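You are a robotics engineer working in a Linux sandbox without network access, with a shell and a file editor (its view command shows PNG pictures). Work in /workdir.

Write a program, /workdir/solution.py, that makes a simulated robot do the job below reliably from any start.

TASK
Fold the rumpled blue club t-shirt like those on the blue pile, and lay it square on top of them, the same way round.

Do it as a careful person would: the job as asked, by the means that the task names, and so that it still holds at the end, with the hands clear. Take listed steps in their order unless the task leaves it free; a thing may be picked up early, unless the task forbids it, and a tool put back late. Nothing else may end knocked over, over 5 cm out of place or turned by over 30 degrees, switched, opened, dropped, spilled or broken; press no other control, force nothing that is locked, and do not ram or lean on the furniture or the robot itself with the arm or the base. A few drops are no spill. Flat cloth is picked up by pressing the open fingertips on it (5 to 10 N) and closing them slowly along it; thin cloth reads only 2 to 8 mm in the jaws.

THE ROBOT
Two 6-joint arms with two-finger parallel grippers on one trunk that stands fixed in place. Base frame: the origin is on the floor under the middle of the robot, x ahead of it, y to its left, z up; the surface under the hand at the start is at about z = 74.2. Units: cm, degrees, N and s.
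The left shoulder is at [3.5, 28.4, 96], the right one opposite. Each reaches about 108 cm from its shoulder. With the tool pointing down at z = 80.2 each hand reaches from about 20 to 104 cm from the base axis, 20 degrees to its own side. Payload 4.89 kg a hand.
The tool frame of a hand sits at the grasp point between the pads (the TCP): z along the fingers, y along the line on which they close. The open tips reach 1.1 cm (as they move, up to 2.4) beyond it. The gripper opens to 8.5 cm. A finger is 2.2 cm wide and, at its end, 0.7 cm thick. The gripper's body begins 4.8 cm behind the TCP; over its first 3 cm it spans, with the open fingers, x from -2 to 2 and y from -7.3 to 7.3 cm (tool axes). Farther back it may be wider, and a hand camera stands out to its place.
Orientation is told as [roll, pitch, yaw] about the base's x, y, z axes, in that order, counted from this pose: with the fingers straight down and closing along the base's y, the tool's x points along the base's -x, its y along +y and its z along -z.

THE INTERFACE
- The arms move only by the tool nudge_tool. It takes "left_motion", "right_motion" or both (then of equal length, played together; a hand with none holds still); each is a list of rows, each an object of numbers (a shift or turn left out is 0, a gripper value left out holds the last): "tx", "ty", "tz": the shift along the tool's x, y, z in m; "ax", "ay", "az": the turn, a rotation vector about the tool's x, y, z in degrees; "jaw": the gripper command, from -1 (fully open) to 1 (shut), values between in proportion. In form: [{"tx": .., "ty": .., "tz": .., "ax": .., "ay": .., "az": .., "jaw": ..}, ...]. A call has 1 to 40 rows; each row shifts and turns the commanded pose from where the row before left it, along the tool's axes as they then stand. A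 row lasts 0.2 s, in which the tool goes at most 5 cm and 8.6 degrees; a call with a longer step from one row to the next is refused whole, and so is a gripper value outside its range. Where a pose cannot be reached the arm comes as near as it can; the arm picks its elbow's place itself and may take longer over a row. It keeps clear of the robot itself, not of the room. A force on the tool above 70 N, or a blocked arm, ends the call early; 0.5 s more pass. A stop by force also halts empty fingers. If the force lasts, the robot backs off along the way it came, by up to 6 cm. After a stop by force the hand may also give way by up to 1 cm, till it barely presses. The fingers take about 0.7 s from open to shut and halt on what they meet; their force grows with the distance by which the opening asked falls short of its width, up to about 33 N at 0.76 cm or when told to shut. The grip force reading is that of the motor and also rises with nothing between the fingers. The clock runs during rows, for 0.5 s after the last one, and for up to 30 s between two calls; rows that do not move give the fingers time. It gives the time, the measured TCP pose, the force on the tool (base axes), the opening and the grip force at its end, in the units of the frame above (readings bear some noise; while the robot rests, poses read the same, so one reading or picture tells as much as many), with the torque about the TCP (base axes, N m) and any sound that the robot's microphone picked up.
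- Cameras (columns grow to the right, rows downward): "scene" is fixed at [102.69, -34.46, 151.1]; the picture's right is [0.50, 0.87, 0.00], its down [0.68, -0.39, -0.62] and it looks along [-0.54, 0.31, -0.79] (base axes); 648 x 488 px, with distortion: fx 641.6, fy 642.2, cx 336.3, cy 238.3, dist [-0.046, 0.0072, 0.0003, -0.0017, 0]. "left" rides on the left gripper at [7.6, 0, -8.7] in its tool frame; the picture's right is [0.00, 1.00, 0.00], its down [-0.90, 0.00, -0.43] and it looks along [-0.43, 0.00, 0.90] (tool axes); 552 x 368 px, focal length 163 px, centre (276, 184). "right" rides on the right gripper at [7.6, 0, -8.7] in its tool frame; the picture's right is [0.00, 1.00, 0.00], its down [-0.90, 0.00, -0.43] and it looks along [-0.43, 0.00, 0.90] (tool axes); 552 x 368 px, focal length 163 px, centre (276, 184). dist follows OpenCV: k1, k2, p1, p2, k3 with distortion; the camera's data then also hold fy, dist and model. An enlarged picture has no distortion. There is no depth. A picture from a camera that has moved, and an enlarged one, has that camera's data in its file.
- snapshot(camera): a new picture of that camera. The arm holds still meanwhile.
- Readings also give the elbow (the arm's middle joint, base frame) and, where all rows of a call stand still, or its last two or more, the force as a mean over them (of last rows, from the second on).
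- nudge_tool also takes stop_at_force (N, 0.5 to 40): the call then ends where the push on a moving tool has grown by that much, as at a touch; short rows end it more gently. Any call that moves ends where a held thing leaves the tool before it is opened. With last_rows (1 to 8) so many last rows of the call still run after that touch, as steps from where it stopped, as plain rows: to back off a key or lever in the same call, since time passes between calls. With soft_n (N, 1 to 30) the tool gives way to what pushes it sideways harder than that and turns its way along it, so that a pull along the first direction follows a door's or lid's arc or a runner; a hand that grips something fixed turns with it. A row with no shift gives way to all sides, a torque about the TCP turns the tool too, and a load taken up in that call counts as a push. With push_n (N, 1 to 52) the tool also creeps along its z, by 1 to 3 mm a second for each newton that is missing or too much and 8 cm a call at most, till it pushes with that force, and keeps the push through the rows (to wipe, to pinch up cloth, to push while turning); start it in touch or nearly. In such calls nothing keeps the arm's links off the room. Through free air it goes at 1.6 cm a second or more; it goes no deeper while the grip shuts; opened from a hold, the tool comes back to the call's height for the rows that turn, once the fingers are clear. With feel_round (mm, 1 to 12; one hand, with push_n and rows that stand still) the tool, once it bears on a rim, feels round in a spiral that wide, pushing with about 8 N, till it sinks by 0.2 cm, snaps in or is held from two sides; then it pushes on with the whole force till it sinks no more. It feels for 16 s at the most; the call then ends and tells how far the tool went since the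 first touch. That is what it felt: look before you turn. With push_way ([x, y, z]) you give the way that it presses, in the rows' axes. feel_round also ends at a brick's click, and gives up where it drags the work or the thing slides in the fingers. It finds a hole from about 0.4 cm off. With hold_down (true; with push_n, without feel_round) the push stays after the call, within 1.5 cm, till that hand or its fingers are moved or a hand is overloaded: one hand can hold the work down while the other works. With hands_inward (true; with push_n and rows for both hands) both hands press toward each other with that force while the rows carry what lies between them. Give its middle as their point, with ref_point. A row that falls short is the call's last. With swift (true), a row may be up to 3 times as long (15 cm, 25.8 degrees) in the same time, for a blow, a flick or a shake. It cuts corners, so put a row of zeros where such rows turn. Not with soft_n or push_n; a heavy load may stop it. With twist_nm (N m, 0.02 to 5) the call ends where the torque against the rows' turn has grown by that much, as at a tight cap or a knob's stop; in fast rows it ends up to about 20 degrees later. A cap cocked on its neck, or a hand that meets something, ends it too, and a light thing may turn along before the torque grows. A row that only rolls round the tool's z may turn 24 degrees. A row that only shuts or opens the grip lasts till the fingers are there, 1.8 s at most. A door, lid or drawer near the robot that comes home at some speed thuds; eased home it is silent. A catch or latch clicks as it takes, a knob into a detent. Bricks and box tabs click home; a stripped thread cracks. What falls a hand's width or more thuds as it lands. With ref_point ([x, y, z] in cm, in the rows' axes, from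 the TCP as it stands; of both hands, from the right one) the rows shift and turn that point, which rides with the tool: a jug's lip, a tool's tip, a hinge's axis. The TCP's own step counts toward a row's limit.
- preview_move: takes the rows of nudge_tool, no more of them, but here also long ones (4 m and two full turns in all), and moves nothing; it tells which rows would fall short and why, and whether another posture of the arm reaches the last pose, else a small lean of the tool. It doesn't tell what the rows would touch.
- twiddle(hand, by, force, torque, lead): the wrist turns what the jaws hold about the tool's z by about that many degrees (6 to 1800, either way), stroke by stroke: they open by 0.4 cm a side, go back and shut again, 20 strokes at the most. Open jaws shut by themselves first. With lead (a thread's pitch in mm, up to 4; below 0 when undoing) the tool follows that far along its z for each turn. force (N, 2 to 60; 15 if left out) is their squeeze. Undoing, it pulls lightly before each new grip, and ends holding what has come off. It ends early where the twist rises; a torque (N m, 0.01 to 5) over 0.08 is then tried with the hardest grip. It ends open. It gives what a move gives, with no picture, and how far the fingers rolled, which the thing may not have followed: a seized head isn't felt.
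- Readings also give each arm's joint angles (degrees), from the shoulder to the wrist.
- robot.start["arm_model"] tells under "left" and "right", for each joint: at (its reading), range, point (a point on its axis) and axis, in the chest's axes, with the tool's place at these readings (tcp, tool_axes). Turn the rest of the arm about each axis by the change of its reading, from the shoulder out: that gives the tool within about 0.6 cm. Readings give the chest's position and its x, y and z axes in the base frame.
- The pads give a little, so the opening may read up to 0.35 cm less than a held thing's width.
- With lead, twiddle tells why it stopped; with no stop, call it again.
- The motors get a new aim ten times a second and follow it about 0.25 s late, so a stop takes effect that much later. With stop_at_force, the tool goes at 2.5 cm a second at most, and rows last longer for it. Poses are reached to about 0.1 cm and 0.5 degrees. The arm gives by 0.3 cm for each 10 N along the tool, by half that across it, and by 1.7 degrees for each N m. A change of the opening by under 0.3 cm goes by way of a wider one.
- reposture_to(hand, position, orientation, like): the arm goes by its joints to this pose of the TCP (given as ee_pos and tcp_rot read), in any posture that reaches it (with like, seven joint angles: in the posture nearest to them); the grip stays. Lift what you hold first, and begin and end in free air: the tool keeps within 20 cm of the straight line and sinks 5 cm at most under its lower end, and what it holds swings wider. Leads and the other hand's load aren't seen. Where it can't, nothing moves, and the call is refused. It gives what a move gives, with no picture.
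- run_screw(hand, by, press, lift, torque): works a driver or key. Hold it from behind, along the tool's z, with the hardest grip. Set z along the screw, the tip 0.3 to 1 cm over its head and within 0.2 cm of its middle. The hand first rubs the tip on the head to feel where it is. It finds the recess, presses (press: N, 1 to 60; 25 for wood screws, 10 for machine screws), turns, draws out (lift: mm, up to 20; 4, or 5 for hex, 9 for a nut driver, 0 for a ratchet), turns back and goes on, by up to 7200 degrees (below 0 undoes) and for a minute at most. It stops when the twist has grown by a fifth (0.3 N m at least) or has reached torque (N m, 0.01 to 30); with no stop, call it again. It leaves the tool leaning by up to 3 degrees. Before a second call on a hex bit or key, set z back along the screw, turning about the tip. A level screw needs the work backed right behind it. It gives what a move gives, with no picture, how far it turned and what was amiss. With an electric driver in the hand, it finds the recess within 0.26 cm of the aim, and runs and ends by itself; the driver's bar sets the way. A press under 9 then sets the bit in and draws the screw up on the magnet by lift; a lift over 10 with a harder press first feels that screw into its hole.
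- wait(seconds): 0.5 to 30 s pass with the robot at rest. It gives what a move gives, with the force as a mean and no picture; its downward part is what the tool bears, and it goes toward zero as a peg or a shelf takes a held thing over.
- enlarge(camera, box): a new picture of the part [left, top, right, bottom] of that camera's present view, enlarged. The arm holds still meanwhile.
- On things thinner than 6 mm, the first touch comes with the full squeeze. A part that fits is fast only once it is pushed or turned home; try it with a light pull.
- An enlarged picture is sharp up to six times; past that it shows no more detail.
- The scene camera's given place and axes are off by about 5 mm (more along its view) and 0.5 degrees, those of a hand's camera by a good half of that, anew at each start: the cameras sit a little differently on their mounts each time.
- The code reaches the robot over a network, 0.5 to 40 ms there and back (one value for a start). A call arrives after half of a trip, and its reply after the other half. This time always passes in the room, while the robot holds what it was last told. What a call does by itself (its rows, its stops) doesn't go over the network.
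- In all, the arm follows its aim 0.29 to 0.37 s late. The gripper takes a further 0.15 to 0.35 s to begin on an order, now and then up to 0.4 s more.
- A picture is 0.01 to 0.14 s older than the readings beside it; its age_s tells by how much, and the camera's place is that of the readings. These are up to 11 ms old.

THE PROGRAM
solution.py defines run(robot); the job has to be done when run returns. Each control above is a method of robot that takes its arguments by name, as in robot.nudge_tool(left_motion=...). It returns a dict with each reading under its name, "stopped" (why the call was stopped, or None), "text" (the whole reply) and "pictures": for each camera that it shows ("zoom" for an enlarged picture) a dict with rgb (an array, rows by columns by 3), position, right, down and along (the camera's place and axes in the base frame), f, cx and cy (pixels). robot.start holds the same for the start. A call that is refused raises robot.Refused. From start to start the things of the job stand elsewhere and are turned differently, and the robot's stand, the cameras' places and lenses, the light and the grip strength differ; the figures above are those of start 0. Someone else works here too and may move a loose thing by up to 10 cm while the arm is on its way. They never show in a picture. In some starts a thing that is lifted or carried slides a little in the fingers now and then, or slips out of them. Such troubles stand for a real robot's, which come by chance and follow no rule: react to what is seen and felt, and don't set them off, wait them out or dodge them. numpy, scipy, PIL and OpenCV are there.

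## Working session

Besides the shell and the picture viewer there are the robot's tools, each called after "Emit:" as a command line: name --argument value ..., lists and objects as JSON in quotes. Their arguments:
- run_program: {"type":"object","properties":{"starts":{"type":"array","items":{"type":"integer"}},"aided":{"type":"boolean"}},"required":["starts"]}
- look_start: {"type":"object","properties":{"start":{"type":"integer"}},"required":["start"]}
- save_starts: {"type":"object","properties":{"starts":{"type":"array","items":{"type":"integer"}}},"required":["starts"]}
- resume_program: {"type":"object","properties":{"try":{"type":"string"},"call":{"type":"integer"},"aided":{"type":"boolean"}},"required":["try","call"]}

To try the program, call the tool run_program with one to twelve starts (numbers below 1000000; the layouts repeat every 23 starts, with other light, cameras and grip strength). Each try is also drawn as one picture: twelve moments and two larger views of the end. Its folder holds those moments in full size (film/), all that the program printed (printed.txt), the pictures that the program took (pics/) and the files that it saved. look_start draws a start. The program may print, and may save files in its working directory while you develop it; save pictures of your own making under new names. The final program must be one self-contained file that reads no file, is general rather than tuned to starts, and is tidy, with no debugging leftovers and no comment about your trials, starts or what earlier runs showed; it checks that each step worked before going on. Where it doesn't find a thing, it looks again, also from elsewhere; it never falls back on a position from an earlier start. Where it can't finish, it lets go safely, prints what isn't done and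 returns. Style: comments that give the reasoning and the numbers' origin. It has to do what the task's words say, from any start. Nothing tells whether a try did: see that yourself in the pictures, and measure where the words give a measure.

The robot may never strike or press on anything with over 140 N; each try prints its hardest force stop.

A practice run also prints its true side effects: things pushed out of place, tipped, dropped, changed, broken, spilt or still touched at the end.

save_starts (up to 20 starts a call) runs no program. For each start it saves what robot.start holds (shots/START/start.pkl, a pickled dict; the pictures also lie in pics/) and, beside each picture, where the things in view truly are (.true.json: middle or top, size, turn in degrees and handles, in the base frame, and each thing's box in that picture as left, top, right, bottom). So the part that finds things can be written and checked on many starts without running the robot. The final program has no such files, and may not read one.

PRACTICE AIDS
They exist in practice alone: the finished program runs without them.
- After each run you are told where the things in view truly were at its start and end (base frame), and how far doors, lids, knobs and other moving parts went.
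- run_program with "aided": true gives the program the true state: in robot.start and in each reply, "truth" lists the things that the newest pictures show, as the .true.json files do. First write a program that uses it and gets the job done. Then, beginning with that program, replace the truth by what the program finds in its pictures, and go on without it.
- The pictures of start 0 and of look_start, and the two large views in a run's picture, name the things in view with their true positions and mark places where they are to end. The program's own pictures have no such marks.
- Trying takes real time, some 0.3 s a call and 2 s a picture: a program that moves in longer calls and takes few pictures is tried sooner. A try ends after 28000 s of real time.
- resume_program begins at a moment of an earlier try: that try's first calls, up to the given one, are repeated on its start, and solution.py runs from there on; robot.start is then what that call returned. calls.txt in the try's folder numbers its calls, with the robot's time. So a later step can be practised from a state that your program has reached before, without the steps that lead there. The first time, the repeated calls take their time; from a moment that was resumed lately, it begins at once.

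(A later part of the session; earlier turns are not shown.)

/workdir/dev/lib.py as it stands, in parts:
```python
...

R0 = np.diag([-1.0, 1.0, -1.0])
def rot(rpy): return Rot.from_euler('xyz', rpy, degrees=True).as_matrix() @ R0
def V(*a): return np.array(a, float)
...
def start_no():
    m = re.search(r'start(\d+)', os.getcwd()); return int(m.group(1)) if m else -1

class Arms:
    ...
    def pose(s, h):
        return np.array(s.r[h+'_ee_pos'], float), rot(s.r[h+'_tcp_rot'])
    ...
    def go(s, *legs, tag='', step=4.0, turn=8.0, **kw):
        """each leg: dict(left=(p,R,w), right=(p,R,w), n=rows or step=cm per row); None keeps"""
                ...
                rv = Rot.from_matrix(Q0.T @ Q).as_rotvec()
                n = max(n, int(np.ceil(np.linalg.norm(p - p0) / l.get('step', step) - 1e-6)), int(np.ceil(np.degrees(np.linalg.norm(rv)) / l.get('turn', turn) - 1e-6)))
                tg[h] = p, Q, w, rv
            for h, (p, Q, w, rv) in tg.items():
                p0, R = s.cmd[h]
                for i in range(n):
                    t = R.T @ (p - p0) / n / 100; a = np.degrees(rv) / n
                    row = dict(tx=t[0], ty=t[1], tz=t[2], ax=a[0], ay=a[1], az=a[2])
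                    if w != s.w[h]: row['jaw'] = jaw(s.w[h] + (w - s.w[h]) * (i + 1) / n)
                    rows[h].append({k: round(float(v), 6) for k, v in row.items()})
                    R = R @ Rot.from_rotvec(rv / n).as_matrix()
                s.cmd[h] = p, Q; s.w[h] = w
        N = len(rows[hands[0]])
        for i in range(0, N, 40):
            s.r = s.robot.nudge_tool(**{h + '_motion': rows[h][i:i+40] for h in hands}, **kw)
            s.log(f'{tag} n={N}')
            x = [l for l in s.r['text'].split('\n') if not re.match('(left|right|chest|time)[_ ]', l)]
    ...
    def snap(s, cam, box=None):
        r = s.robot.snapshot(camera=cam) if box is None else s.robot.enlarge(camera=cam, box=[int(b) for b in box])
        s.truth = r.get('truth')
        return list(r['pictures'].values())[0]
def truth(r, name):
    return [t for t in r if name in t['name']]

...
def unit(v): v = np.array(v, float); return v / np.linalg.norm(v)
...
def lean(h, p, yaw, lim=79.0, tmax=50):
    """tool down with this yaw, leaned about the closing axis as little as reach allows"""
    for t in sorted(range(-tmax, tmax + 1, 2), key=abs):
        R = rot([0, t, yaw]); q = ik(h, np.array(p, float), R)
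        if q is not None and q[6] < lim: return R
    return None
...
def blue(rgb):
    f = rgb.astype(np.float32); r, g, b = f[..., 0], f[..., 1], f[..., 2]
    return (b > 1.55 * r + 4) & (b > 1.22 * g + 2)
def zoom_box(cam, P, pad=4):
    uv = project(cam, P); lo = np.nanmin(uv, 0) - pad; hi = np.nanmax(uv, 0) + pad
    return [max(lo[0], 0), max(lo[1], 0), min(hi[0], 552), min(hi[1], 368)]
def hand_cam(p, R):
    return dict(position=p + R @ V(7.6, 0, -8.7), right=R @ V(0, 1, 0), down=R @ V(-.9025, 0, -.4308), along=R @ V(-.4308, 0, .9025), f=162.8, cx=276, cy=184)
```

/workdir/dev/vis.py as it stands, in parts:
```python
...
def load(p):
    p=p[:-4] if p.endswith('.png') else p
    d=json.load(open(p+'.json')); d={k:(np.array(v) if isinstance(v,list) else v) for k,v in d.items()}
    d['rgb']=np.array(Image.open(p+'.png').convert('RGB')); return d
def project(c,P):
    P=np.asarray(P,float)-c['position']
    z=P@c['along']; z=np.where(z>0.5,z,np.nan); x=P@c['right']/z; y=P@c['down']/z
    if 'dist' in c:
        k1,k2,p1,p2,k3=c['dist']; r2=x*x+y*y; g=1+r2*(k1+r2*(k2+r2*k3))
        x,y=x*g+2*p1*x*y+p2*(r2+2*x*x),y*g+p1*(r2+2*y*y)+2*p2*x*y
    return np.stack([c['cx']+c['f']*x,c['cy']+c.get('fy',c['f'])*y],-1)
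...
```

View /workdir/dev/m.png

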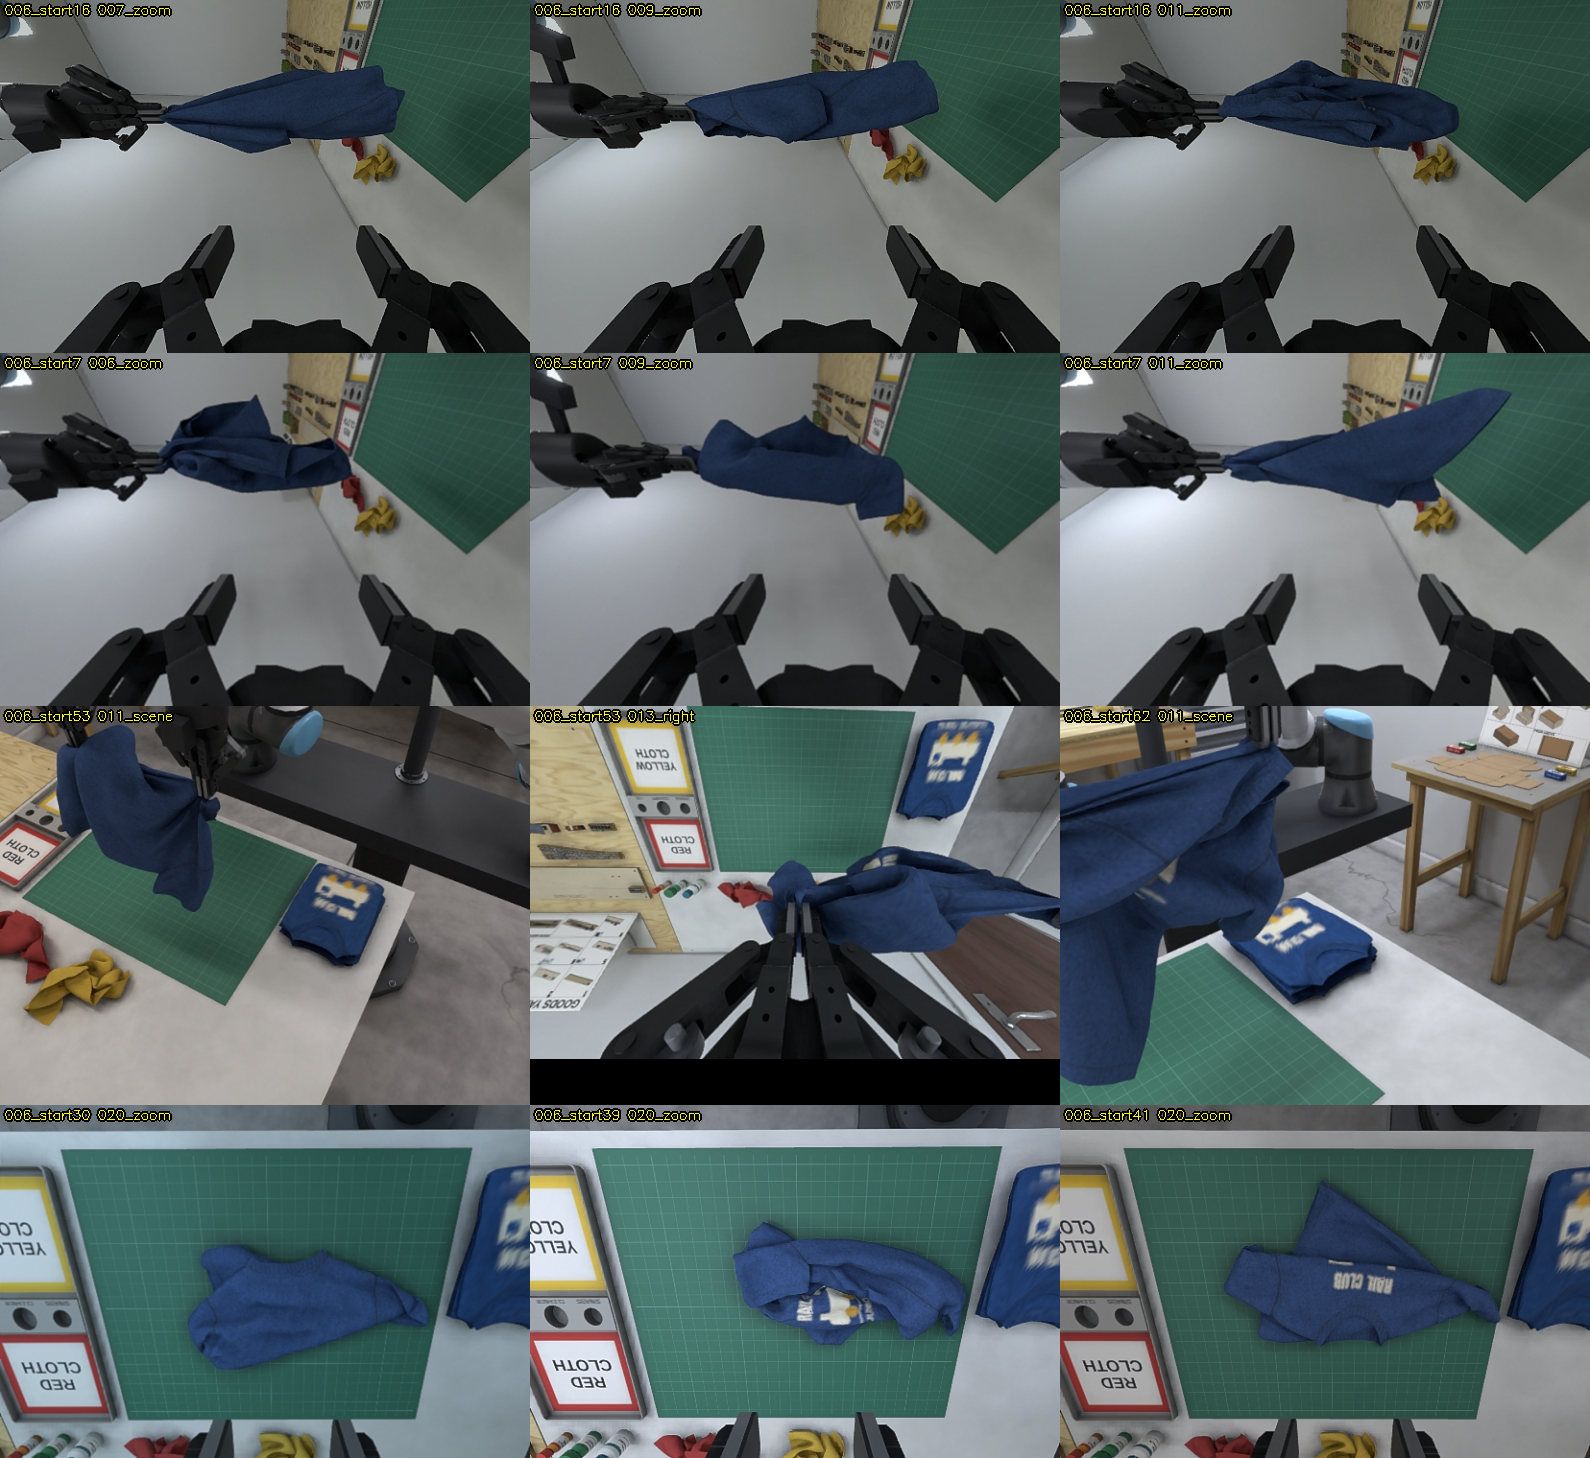

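```bash
cd /workdir; python3 - <<'E'
s=open('dev/lib.py').read()
s=s.replace("R0 = np.diag","""_log = None
def print(*a, **k):
    global _log
    if _log is None: _log = open('log.txt', 'a')
    _log.write(' '.join(str(x) for x in a) + '\\n'); _log.flush()
R0 = np.diag""",1)
s=s.replace("if w != s.w[h]: row['jaw']","if w != s.w[h] or (w == 0 and l.get('sq')): row['jaw']")
open('dev/lib.py','w').write(s)
E
cat > dev/exp.py <<'E'
from lib import *
from lib import print
from PIL import Image
def fold_yaw(d): return (np.degrees(np.arctan2(d[1], d[0])) + 90) % 180 - 90
class Exp:
    def __init__(s, robot, O=None):
        s.A = Arms(robot); s.no = start_no(); s.k = 0
        s.O = O if O is not None else {7: V(27, -11.4, 0), 16: V(27, -11.4, 0), 18: V(27, -11.4, 0), 10: V(32, -6.4, 0), 11: V(32, -6.4, 0), 13: V(37, 8.7, 0), 0: V(37,-21.3,0)}[s.no % 23]
    def T(s, u, v, z): return s.O + [u, v, z]
    def pinch(s, pts, w=4, z=76.6, lift=4, nclose=5):
        A = s.A
        A.go({h: ([p[0], p[1], 84], lean(h, V(p[0], p[1], 84), yaw), w) for h, (p, yaw) in pts.items()}, tag='above')
        at = lambda z, w=None, **k: dict({h: ([p[0], p[1], z], None, w) for h, (p, yaw) in pts.items()}, **k)
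        A.go(at(78), at(z, n=2), at(z + .05, 0, n=nclose), at(z + .15, n=4, sq=1), at(z + lift, n=2, sq=1), tag='pinch')
    def release(s, hs, w=4):
        A = s.A
        A.go({h: (A.cmd[h][0] + [0, 0, .1], None, w) for h in hs}, dict({h: (A.cmd[h][0] + [0, 0, .3],) for h in hs}, n=3), {h: (A.cmd[h][0] + [0, 0, 12],) for h in hs}, tag='release')
    def shake(s, hs, d, times=3):
        A = s.A; legs = []
        for i in range(times):
            legs += [dict({h: (A.cmd[h][0] + d,) for h in hs}, step=15), dict({h: (A.cmd[h][0],) for h in hs}, step=15)]
        A.go(*legs, swift=True, tag='shake')
    def top(s, name=None):
        A = s.A; T = s.T; O = s.O; s.k += 1; name = name or f'top{s.k}'
        A.go(dict(right=(T(20, -26, 118), [0,0,0], 8.5), left=([55, 35, 108], [0,0,0], 4), step=5), tag='view')
        cam = hand_cam(*A.pose('right'))
        pic = A.snap('right', zoom_box(cam, [T(u, v, 74.2) for u in (-4, 50) for v in (6, -58)]))
        x0, x1, y0, y1 = O[0]-6, O[0]+54, O[1]-62, O[1]+8
        im = top(pic, x0, x1, y0, y1, z=74.8); Image.fromarray(im).save(name + '.png')
        m = blue(top(pic, x0, x1, y0, y1, z=74.8, grid=False)); m[:, :int(7.5*8)] &= (np.arange(m.shape[0]) < 27*8)[:, None]
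        n, lab, st, _ = cv2.connectedComponentsWithStats(cv2.morphologyEx(m.astype(np.uint8), cv2.MORPH_OPEN, np.ones((5,5))))
        i, j = np.nonzero(lab == 1 + np.argmax(st[1:, 4]))
        print(name, 'area', len(i)/64)
        return np.stack([x1 - i/8, y1 - j/8], 1)
def extreme(P, d, r=3.5):
    q = P[np.argmax(P @ d)]; near = P[np.linalg.norm(P - q, axis=1) < r].mean(0)
    return near, fold_yaw(q - near)
E
cat > solution.py <<'E'
import sys; sys.path.insert(0,'/workdir/dev')
from exp import *
from lib import print
def run(robot):
    E = Exp(robot); A = E.A; T = E.T; s = E.no
    t = truth(robot.start['truth'], 'club')[0]; c = V(*t['centre']); K = np.array(t['corners'])
    i = [7, 10, 16, 18, 11, 30, 33, 39, 41, 34, 53, 56].index(s)
    first = 'ab'[i % 2]; sh = [None, V(0,0,-12), V(12,0,0)][(i // 2) % 3]; cycles = 1 if (first == 'a' and i < 6) else 2
    print('variant', first, sh, cycles)
    k = 'abcd'.index(first); d = K[k] - c; d[2] = 0; d = unit(d)
    A.go(dict(left=([55, 35, 108], [0,0,0])))
    g = (K[k] - (1.2 if first == 'a' else 2.0)*d, fold_yaw(d))
    for cyc in range(cycles):
        E.pinch(dict(right=g), w=3 if first == 'a' or cyc else 4)
        p = A.cmd['right'][0]
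        A.go(dict(right=(.7*p + .3*T(22, -40, 0) + [0,0,45],), step=5, sq=1), dict(right=(T(22, -44, 130 if sh is not None else 124), [0,0,0]), step=5), tag='lift')
        if sh is not None: E.shake(['right'], sh)
        A.go(dict(right=(T(22, -47, 118),), step=5), dict(right=(T(22, -36, 100),), step=5), dict(right=(T(22, -20, 82),), step=5), dict(right=(T(22, -3, 77.5),), step=5), tag='lay')
        E.release(['right'])
        P = E.top()
        g = extreme(P, V(0, -1))
    E.pinch(dict(right=g, left=extreme(P, V(0, 1))), w=3)
    D = np.linalg.norm(A.cmd['left'][0] - A.cmd['right'][0]); print('D', D)
    two = lambda u, z, **k: dict(left=(T(u, -26 + D/2, z), [0,0,0]), right=(T(u, -26 - D/2, z), [0,0,0]), **k)
    A.go(two(20, 100, step=5, sq=1), two(14, 124, step=5), tag='lift')
    A.go(dict(left=(T(14, -26 + D/2 + 5, 124),), right=(T(14, -26 - D/2 - 5, 124),)), stop_at_force=3, tag='stretch')
    D = np.linalg.norm(A.cmd['left'][0] - A.cmd['right'][0]) - 1; print('D', D)
    A.go(two(14, 124))
    if sh is not None: E.shake(['left', 'right'], sh)
    A.snap('scene'); A.snap('right')
    A.go(two(4, 112, step=5), two(14, 96), two(24, 84), two(36, 77.5), tag='lay')
    E.release(['left', 'right'])
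    E.top('top9')
E
```

```text
(no output)
```

Emit:
run_program --starts '[7,10,16,18,11,30,33,39,41,34,53,56]' --aided true

```text
start 7: the program ran to its end; ended at 61 s after 19 calls; force stops 0; side effects: none; picture: runs/007_start7/film.png
truly, at the start (base frame, cm): blue club t-shirt middle [67.7, -8.4, 76.3]; yellow polishing cloth middle [79.4, -38.7, 75.7]; folded blue t-shirt middle [40.0, -1.3, 77.1], turned -89.0 degrees; folded blue t-shirt middle [41.0, -0.9, 75.0], turned -91.0 degrees; red polishing cloth middle [77.8, -58.0, 76.1]
truly, at the end (base frame, cm): blue club t-shirt middle [57.9, -39.7, 74.8]

start 10: the program ran to its end; ended at 82 s after 26 calls; force stops 0; side effects: none; picture: runs/007_start10/film.png
truly, at the start (base frame, cm): blue club t-shirt middle [74.1, -2.8, 76.2]; folded blue t-shirt middle [45.0, 3.7, 77.1], turned -89.0 degrees; folded blue t-shirt middle [46.0, 4.1, 75.0], turned -91.0 degrees; yellow polishing cloth middle [84.4, -33.7, 75.7]
truly, at the end (base frame, cm): blue club t-shirt middle [61.2, -36.1, 74.8]

start 16: the program ran to its end; ended at 72 s after 21 calls; force stops 0; side effects: none; picture: runs/007_start16/film.png
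truly, at the start (base frame, cm): blue club t-shirt middle [70.5, 1.5, 76.2]; yellow polishing cloth middle [79.4, -38.6, 75.7]; red polishing cloth middle [77.8, -57.9, 76.1]
truly, at the end (base frame, cm): blue club t-shirt middle [58.5, -38.9, 74.8]

start 18: the program ran to its end; ended at 87 s after 29 calls; force stops 0; side effects: none; picture: runs/007_start18/film.png
truly, at the start (base frame, cm): blue club t-shirt middle [70.8, -5.1, 76.2]; folded blue t-shirt middle [40.0, -1.3, 77.1], turned -89.0 degrees; yellow polishing cloth middle [79.4, -38.6, 75.7]; folded blue t-shirt middle [41.0, -0.8, 75.0], turned -91.0 degrees; red polishing cloth middle [77.8, -57.9, 76.1]
truly, at the end (base frame, cm): blue club t-shirt middle [51.9, -38.3, 74.9]

start 11: the program ran to its end; ended at 69 s after 21 calls; force stops 0; side effects: none; picture: runs/007_start11/film.png
truly, at the start (base frame, cm): blue club t-shirt middle [75.2, -1.1, 76.2]; folded blue t-shirt middle [45.0, 3.7, 77.1], turned -89.0 degrees; folded blue t-shirt middle [46.0, 4.1, 75.0], turned -91.0 degrees
truly, at the end (base frame, cm): blue club t-shirt middle [61.0, -33.3, 74.8]

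start 30: the program ran to its end; ended at 95 s after 29 calls; force stops 0; side effects: none; picture: runs/007_start30/film.png
truly, at the start (base frame, cm): blue club t-shirt middle [67.7, -8.4, 76.3]; yellow polishing cloth middle [79.4, -38.6, 75.7]; red polishing cloth middle [77.8, -57.9, 76.1]; folded blue t-shirt middle [40.0, -1.3, 77.1], turned -89.0 degrees; folded blue t-shirt middle [41.0, -0.8, 75.0], turned -91.0 degrees
truly, at the end (base frame, cm): blue club t-shirt middle [54.7, -37.6, 75.0]

start 33: the program ran to its end; ended at 82 s after 26 calls; force stops 0; side effects: none; picture: runs/007_start33/film.png
truly, at the start (base frame, cm): blue club t-shirt middle [74.1, -2.8, 76.2]; folded blue t-shirt middle [45.0, 3.7, 77.1], turned -89.0 degrees; folded blue t-shirt middle [46.0, 4.1, 75.0], turned -91.0 degrees; yellow polishing cloth middle [84.4, -33.7, 75.7]
truly, at the end (base frame, cm): blue club t-shirt middle [61.4, -35.9, 75.3]

start 39: the program ran to its end; ended at 90 s after 26 calls; force stops 0; side effects: none; picture: runs/007_start39/film.png
truly, at the start (base frame, cm): blue club t-shirt middle [70.5, 1.5, 76.2]; folded blue t-shirt middle [40.0, -1.3, 77.1], turned -89.0 degrees; folded blue t-shirt middle [41.0, -0.9, 75.0], turned -91.0 degrees; yellow polishing cloth middle [79.4, -38.7, 75.7]
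truly, at the end (base frame, cm): blue club t-shirt middle [53.0, -40.2, 74.8]

start 41: the program ran to its end; ended at 90 s after 29 calls; force stops 0; side effects: none; picture: runs/007_start41/film.png
truly, at the start (base frame, cm): blue club t-shirt middle [70.7, -5.1, 76.2]; folded blue t-shirt middle [40.0, -1.3, 77.1], turned -89.0 degrees; folded blue t-shirt middle [41.0, -0.9, 75.0], turned -91.0 degrees; yellow polishing cloth middle [79.4, -38.7, 75.7]
truly, at the end (base frame, cm): blue club t-shirt middle [56.6, -34.8, 75.0]

start 34: the program ran to its end; ended at 87 s after 29 calls; force stops 0; side effects: none; picture: runs/007_start34/film.png
truly, at the start (base frame, cm): blue club t-shirt middle [75.2, -1.1, 76.2]; folded blue t-shirt middle [45.0, 3.7, 77.1], turned -89.0 degrees; folded blue t-shirt middle [46.0, 4.1, 75.0], turned -91.0 degrees
truly, at the end (base frame, cm): blue club t-shirt middle [61.8, -34.4, 74.9]

start 53: the program ran to its end; ended at 99 s after 29 calls; force stops 0; side effects: none; picture: runs/007_start53/film.png
truly, at the start (base frame, cm): blue club t-shirt middle [67.7, -8.4, 76.3]; yellow polishing cloth middle [79.4, -38.7, 75.7]; red polishing cloth middle [77.8, -58.0, 76.1]; folded blue t-shirt middle [40.0, -1.3, 77.1], turned -89.0 degrees; folded blue t-shirt middle [41.0, -0.9, 75.0], turned -91.0 degrees; rail cleaner bottle middle [73.7, -74.8, 78.7], turned -90.0 degrees
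truly, at the end (base frame, cm): blue club t-shirt middle [65.8, -37.3, 75.0]

start 56: the program ran to its end; ended at 87 s after 29 calls; force stops 0; side effects: none; picture: runs/007_start56/film.png
truly, at the start (base frame, cm): blue club t-shirt middle [74.1, -2.8, 76.2]; folded blue t-shirt middle [45.0, 3.7, 77.1], turned -89.0 degrees; folded blue t-shirt middle [46.0, 4.1, 75.0], turned -91.0 degrees
truly, at the end (base frame, cm): blue club t-shirt middle [62.5, -35.0, 75.2]
```

```bash
cd /workdir; cat > dev/grid.py <<'E'
# grid.py RUN GLOB W [starts...] : one row per start
import sys, glob, re, numpy as np, cv2
from PIL import Image
run, pat, W = sys.argv[1], sys.argv[2], int(sys.argv[3]); per=int(sys.argv[4]) if len(sys.argv)>4 else 1
ds=sorted(glob.glob(f'runs/{run}_start*'), key=lambda d:int(re.search(r'start(\d+)',d).group(1)))
if len(sys.argv)>5: ds=[d for s in sys.argv[5:] for d in ds if d.endswith('start'+s)]
rows=[]
for d in ds:
    fs=sorted(glob.glob(d+'/'+pat)); r=[]
    for f in fs:
        im=np.array(Image.open(f).convert('RGB')); im=cv2.resize(im,(W,int(im.shape[0]*W/im.shape[1])),interpolation=cv2.INTER_AREA)
        lab=d.split('start')[1]+' '+f.split('/')[-1][:-4]
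        cv2.putText(im,lab,(4,14),0,0.45,(0,0,0),3);cv2.putText(im,lab,(4,14),0,0.45,(255,255,255),1); r.append(im)
    if r: H=max(a.shape[0] for a in r); rows.append(np.hstack([np.pad(a,((0,H-a.shape[0]),(0,0),(0,0))) for a in r]))
w=max(r.shape[1] for r in rows); h=max(r.shape[0] for r in rows)
rows=[np.pad(r,((0,h-r.shape[0]+2),(0,w-r.shape[1]+4),(0,0))) for r in rows]
while len(rows)%per: rows.append(rows[0]*0)
Image.fromarray(np.vstack([np.hstack(rows[i:i+per]) for i in range(0,len(rows),per)])).save('dev/m.png')
E
python3 dev/grid.py 007 'top*.png' 290 2; grep -E '^(variant|D )' runs/007*/log.txt | cut -c10-80; cut -c1-40,105-220 runs/007_start18/log.txt
```

```text
start10/log.txt:variant b None 2
start10/log.txt:D 37.74728862735718
start10/log.txt:D 39.76022080411243
start11/log.txt:variant a [12.  0.  0.] 1
start11/log.txt:D 41.90674193656967
start11/log.txt:D 45.500062365549574
start16/log.txt:variant a [  0.   0. -12.] 1
start16/log.txt:D 40.51281506352367
start16/log.txt:D 44.342046711634005
start18/log.txt:variant b [  0.   0. -12.] 2
start18/log.txt:D 41.55235199606218
start18/log.txt:D 42.380675421205694
start30/log.txt:variant b [12.  0.  0.] 2
start30/log.txt:D 40.1421663055762
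start30/log.txt:D 43.720903389801954
start33/log.txt:variant a None 2
start33/log.txt:D 38.94551743566892
start33/log.txt:D 45.50077848810706
start34/log.txt:variant b [  0.   0. -12.] 2
start34/log.txt:D 41.36933024181528
start34/log.txt:D 44.640317702662855
start39/log.txt:variant b None 2
start39/log.txt:D 38.93290796906107
start39/log.txt:D 42.86033059610928
start41/log.txt:variant a [  0.   0. -12.] 2
start41/log.txt:D 34.70652590191313
start41/log.txt:D 42.76049474126179
start53/log.txt:variant a [12.  0.  0.] 2
start53/log.txt:D 37.04895002548222
start53/log.txt:D 41.53015283301954
start56/log.txt:variant b [12.  0.  0.] 2
start56/log.txt:D 43.092142185211316
start56/log.txt:D 44.34065284046978
start7/log.txt:variant a None 1
start7/log.txt:D 39.444093635695836
start7/log.txt:D 40.620177798755265
variant b [  0.   0. -12.] 2
[   1.5 real      1]  n=4 stop=None l [50.0 | r [65.45, -35.17, 108.82] [-0.2, -0.1, 0.1] F[-0.3, 0.3, -0.1] w8.54 g0.0
[   4.3 real      2] above n=11 stop=Non g0.0 | r [70.05, -17.04, 83.9] [0.0, 0.2, 87.1] F[-0.8, 0.2, 0.0] w4.05 g0.1
[  14.3 real    143] pinch n=15 stop=Non.49 g0.1 | r [70.15, -17.05, 80.63] [-0.1, 0.0, 87.3] F[-0.3, 0.7, -0.1] w0.63 g3.7
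[  18.2 real    195] lift n=16 stop=None g0.0 | r [48.92, -55.49, 130.01] [0.2, 0.3, 0.1] F[0.0, -0.1, -0.4] w0.42 g26.6
[  20.1 real    217] shake n=6 stop=None g0.0 | r [49.31, -55.79, 129.65] [0.1, 0.2, 0.1] F[-0.3, 0.9, -0.5] w0.42 g26.3
    off right [ 0.31 -0.39 -0.35]
[  24.1 real    271] lay n=17 stop=None  g0.1 | r [49.07, -14.53, 77.72] [-0.2, 0.0, 0.1] F[-0.4, -1.7, 2.3] w0.42 g25.1
[  26.2 real    289] release n=7 stop=No49 g0.1 | r [48.88, -14.43, 89.39] [-0.1, -0.1, 0.1] F[-1.0, 0.1, 0.0] w3.97 g0.1
[  28.4 real    290] view n=8 stop=None .04 g0.0 | r [46.73, -37.51, 117.9] [0.2, -0.2, 0.1] F[0.7, 0.1, -0.1] w8.52 g0.2
top1 area 488.421875
[  31.3 real    293] above n=10 stop=Nonw4.04 g0.0 | r [54.55, -49.84, 83.89] [0.1, 0.1, -71.7] F[0.2, -0.2, -0.4] w3.01 g0.0
[  40.5 real    378] pinch n=15 stop=Non.04 g0.1 | r [54.48, -49.86, 80.44] [-0.1, 0.0, -71.6] F[-0.4, 0.6, -0.7] w0.44 g2.8
[  43.9 real    425] lift n=14 stop=None4 g0.1 | r [48.78, -55.65, 129.92] [0.3, 0.0, -0.2] F[-0.2, -0.2, -1.0] w0.25 g25.7
[  45.8 real    444] shake n=6 stop=None4.04 g0.2 | r [48.33, -55.71, 130.28] [-0.2, -0.2, 0.1] F[-0.4, -0.2, -0.3] w0.25 g25.7
    off right [-0.67 -0.31  0.28]
[  49.9 real    502] lay n=17 stop=None 04 g0.1 | r [48.97, -14.4, 77.47] [-0.2, -0.1, 0.2] F[0.3, -1.3, 2.7] w0.25 g25.5
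[  51.9 real    514] release n=7 stop=No.04 g0.0 | r [48.91, -14.39, 89.41] [-0.2, -0.1, 0.2] F[-0.5, -0.2, -0.6] w4.03 g0.0
[  54.2 real    516] view n=8 stop=None .04 g0.0 | r [46.87, -37.6, 118.02] [0.3, -0.3, 0.0] F[-1.0, -0.3, 0.4] w8.52 g0.1
top2 area 527.84375
[  58.4 real    519] above n=14 stop=Non01 g0.1 | r [45.48, -55.84, 83.95] [-0.1, -0.2, -74.2] F[-0.1, -0.3, -0.4] w3.0 g0.0
[  69.3 real    654] pinch n=15 stop=Nonw0.45 g26.2 | r [45.55, -55.94, 80.63] [-0.2, -0.1, -74.2] F[-0.2, -0.1, 0.2] w0.32 g25.6
D 41.55235199606218
[  73.1 real    700] lift n=15 stop=None45 g25.9 | r [40.81, -58.01, 123.73] [0.1, 0.0, -0.3] F[1.0, 2.6, -0.7] w0.32 g25.9
[  74.5 real    712] stretch n=2 stop=stmuch as was asked; the commanded pose now lies on the row's line, as far along as the tool got l [40.68, -15.74, 123
    text ["stopped in row 1 (left hand):anded pose now lies on the row's line, as far along as the tool got"]
D 42.380675421205694
[  75.4 real    719]  n=1 stop=None l [4.6 | r [40.9, -58.74, 124.05] [-0.2, -0.2, 0.0] F[0.1, 4.2, -1.0] w0.34 g25.5
[  77.4 real    736] shake n=6 stop=None0.45 g26.5 | r [41.25, -58.73, 123.64] [-0.1, -0.1, 0.2] F[-0.4, 3.9, -0.3] w0.34 g25.8
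[  81.5 real    777] lay n=17 stop=None  g25.9 | r [62.9, -58.79, 77.51] [-0.1, 0.2, 0.3] F[-1.0, 3.7, 1.5] w0.34 g25.4
[  83.5 real    792] release n=7 stop=No w4.02 g0.0 | r [63.03, -58.96, 89.59] [-0.3, -0.1, 0.3] F[-0.6, -0.1, 0.1] w4.04 g0.1
[  86.6 real    794] view n=12 stop=None4.02 g0.0 | r [46.92, -37.48, 118.18] [-0.3, 0.0, 0.2] F[-0.1, 0.5, 0.9] w8.5 g0.0
    off left [0.17 0.46 0.13]
top9 area 1153.375
```

View /workdir/dev/m.png

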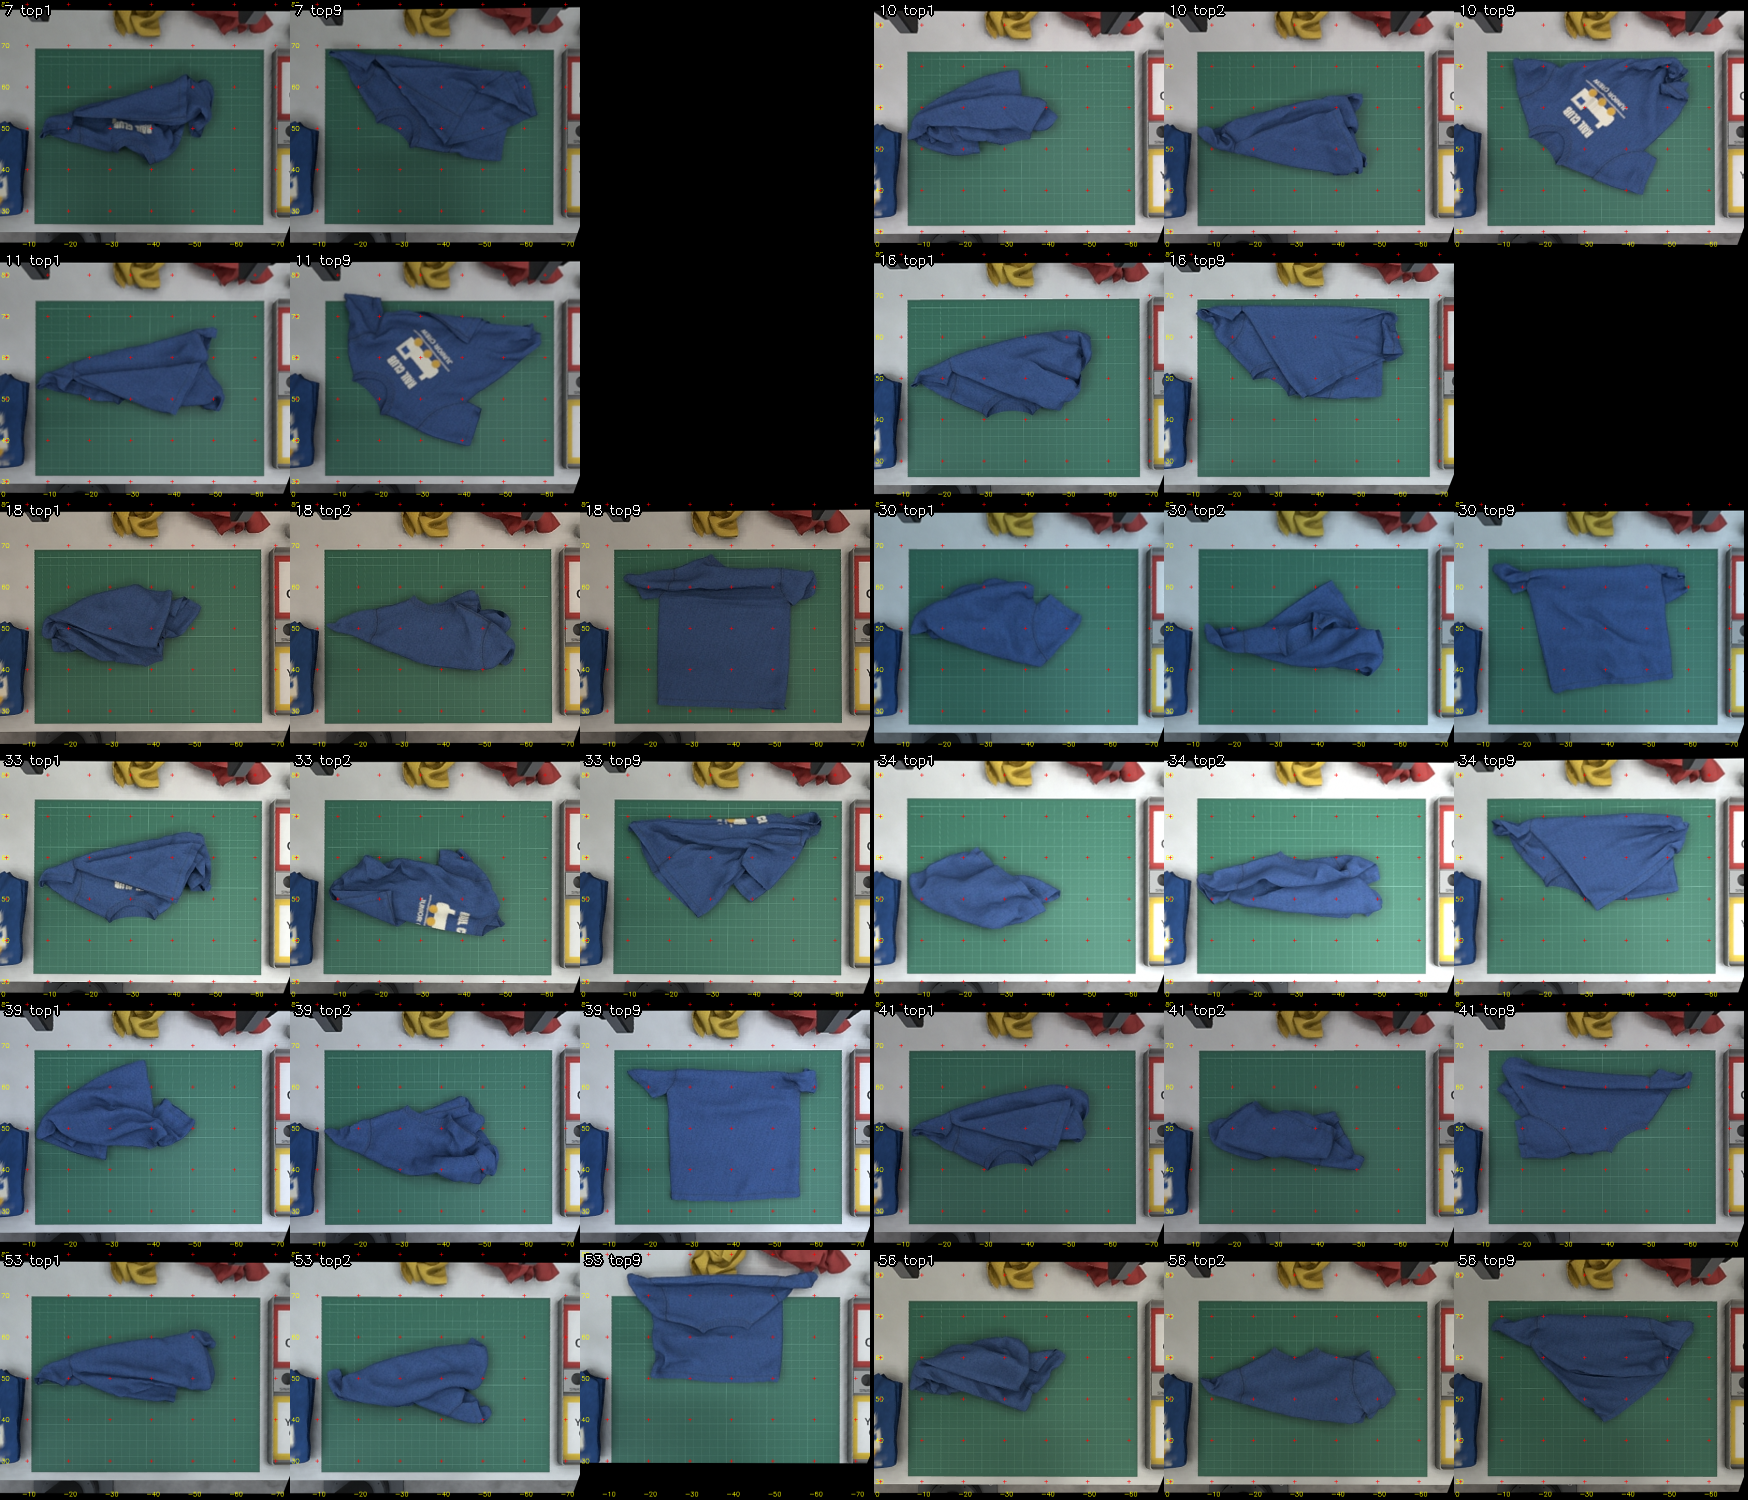

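```bash
cd /workdir; python3 - <<'E'
import sys,glob; sys.path.insert(0,'dev')
from vis import *
ims=[]
for s,x0,y0 in ((10,37,-58),(11,37,-60),(53,42,-64),(18,26,-64)):
    f=sorted(glob.glob(f'runs/007_start{s}/pics/*zoom.png'))[-1]
    im=top(load(f),x0,x0+44,y0,y0+54,z=74.8,s=14)
    ims.append(np.clip(im.astype(float)*1.5,0,255).astype(np.uint8))
Image.fromarray(np.vstack([np.hstack(ims[:2]),np.hstack(ims[2:])])).save('dev/m.png')
E
```

```text
(no output)
```

View /workdir/dev/m.png

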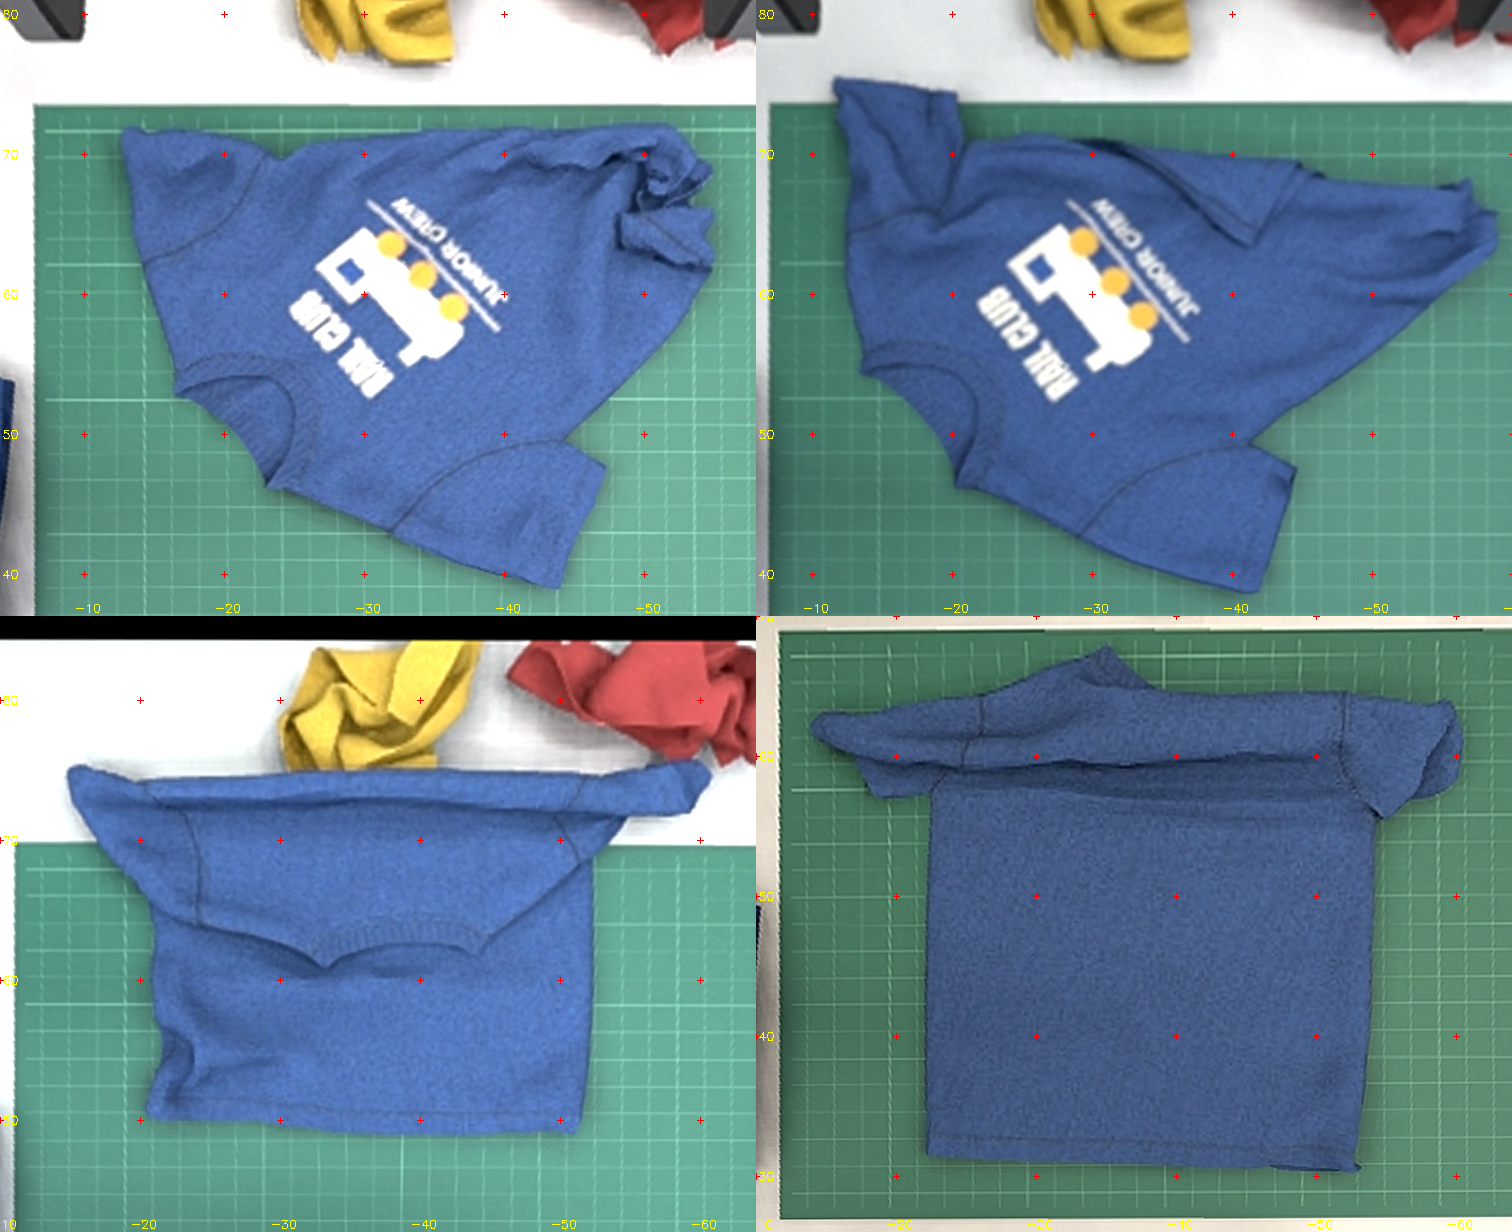

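```bash
cd /workdir; cat > dev/col.py <<'E'
import sys,json,pickle; sys.path.insert(0,'dev')
from vis import *
def frame(s):
    p=None
    for c in ['scene','right','left']:
        for t in json.load(open(f'shots/{s}/pics/000_{c}.true.json'))['things']:
            if t['name'].startswith('folded') and t['centre'][2]>77: p=t
            if 'club' in t['name']: h=t
    if p is None: p={'centre':[40,-1.3],'yaw':-89}
    a=np.radians(p['yaw']+89); R=np.array([[np.cos(a),-np.sin(a)],[np.sin(a),np.cos(a)]])
    return np.array(p['centre'][:2])-R@[13,10.1],R,h
if __name__=='__main__':
  out={k:[] for k in ('mat','pile','table','heap','print')}
  for s in range(25):
    O,R,h=frame(s); d=pickle.load(open(f'shots/{s}/start.pkl','rb'))
    for c,pic in d['pictures'].items():
        v={}
        for k,(u0,u1,v0,v1,z) in dict(mat=(5,20,-20,-5,74.2),pile=(16,21,3,17,78),table=(-2,0,-20,20,74),print=(5,8,7,13,78)).items():
            U,Vv=np.meshgrid(np.linspace(u0,u1,12),np.linspace(v0,v1,12)); P=np.c_[np.c_[U.ravel(),Vv.ravel()]@R.T+O,np.full(144,z)]
            uv=project(pic,P); H,W=pic['rgb'].shape[:2]; ok=(uv[:,0]>0)&(uv[:,0]<W-1)&(uv[:,1]>0)&(uv[:,1]<(H-1 if c=='scene' else 205))
            if ok.mean()>.7: v[k]=np.median(pic['rgb'][uv[ok,1].astype(int),uv[ok,0].astype(int)],0)
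        uv=project(pic,np.array(h['centre'])+[0,0,2])
        if 3<uv[0]<W-4 and 3<uv[1]<(H-4 if c=='scene' else 200): v['heap']=np.median(pic['rgb'][int(uv[1])-3:int(uv[1])+4,int(uv[0])-3:int(uv[0])+4].reshape(-1,3),0)
        for k,x in v.items(): out[k].append([np.log((x[0]+2)/(x[1]+2)),np.log((x[2]+2)/(x[1]+2)),x[1]])
  for k,x in out.items(): print(k,len(x),'\n',np.percentile(x,[0,5,50,95,100],axis=0).T.round(2))
E
python3 dev/col.py; for f in runs/007*/log.txt; do grep -E 'pinch|lift' $f | head -2 | sed -E 's/^\[ *([0-9.]+) .*(w[0-9.]+ g[0-9.]+)$/\1 \2/' | xargs; done
```

```text
mat 43 
 [[-6.100e-01 -5.900e-01 -5.100e-01 -4.400e-01 -4.200e-01]
 [-2.300e-01 -1.900e-01 -1.300e-01 -6.000e-02  2.000e-02]
 [ 8.700e+01  9.305e+01  1.160e+02  1.545e+02  1.600e+02]]
pile 70 
 [[-6.200e-01 -6.100e-01 -5.300e-01 -4.600e-01 -2.200e-01]
 [ 7.000e-02  4.500e-01  5.100e-01  5.700e-01  6.600e-01]
 [ 3.300e+01  5.045e+01  6.750e+01  8.510e+01  9.400e+01]]
table 53 
 [[-5.300e-01 -3.400e-01 -5.000e-02  1.000e-02  4.000e-02]
 [-1.000e-01 -5.000e-02  2.000e-02  7.000e-02  1.500e-01]
 [ 6.750e+01  9.850e+01  1.975e+02  2.410e+02  2.540e+02]]
heap 40 
 [[-0.43 -0.41 -0.36 -0.29 -0.28]
 [ 0.35  0.38  0.44  0.49  0.59]
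 [41.   44.9  64.   88.   96.  ]]
print 63 
 [[-6.0000e-02 -4.0000e-02  6.0000e-02  1.8000e-01  2.3000e-01]
 [-4.3000e-01 -3.0000e-01 -1.6000e-01  1.0000e-02  3.0000e-02]
 [ 3.2000e+01  1.1580e+02  1.8400e+02  2.4525e+02  2.5400e+02]]
15.6 w0.52 g35.4 19.2 w0.52 g34.7
18.5 w0.36 g1.9 23.2 w0.26 g21.7
23.8 w0.28 g29.4 27.9 w0.28 g29.6
14.3 w0.63 g3.7 18.2 w0.42 g26.6
14.5 w0.7 g6.3 18.3 w0.7 g5.2
22.9 w0.25 g34.0 26.7 w0.25 g33.9
14.2 w0.69 g9.5 17.9 w0.64 g8.6
15.6 w0.54 g29.1 19.2 w0.48 g28.3
14.1 w0.39 g4.9 18.0 w0.36 g4.8
23.5 w0.28 g41.4 27.4 w0.28 g42.1
13.7 w0.79 g4.3 17.4 w0.48 g36.6
22.9 w0.28 g40.8 26.6 w0.28 g40.8
```

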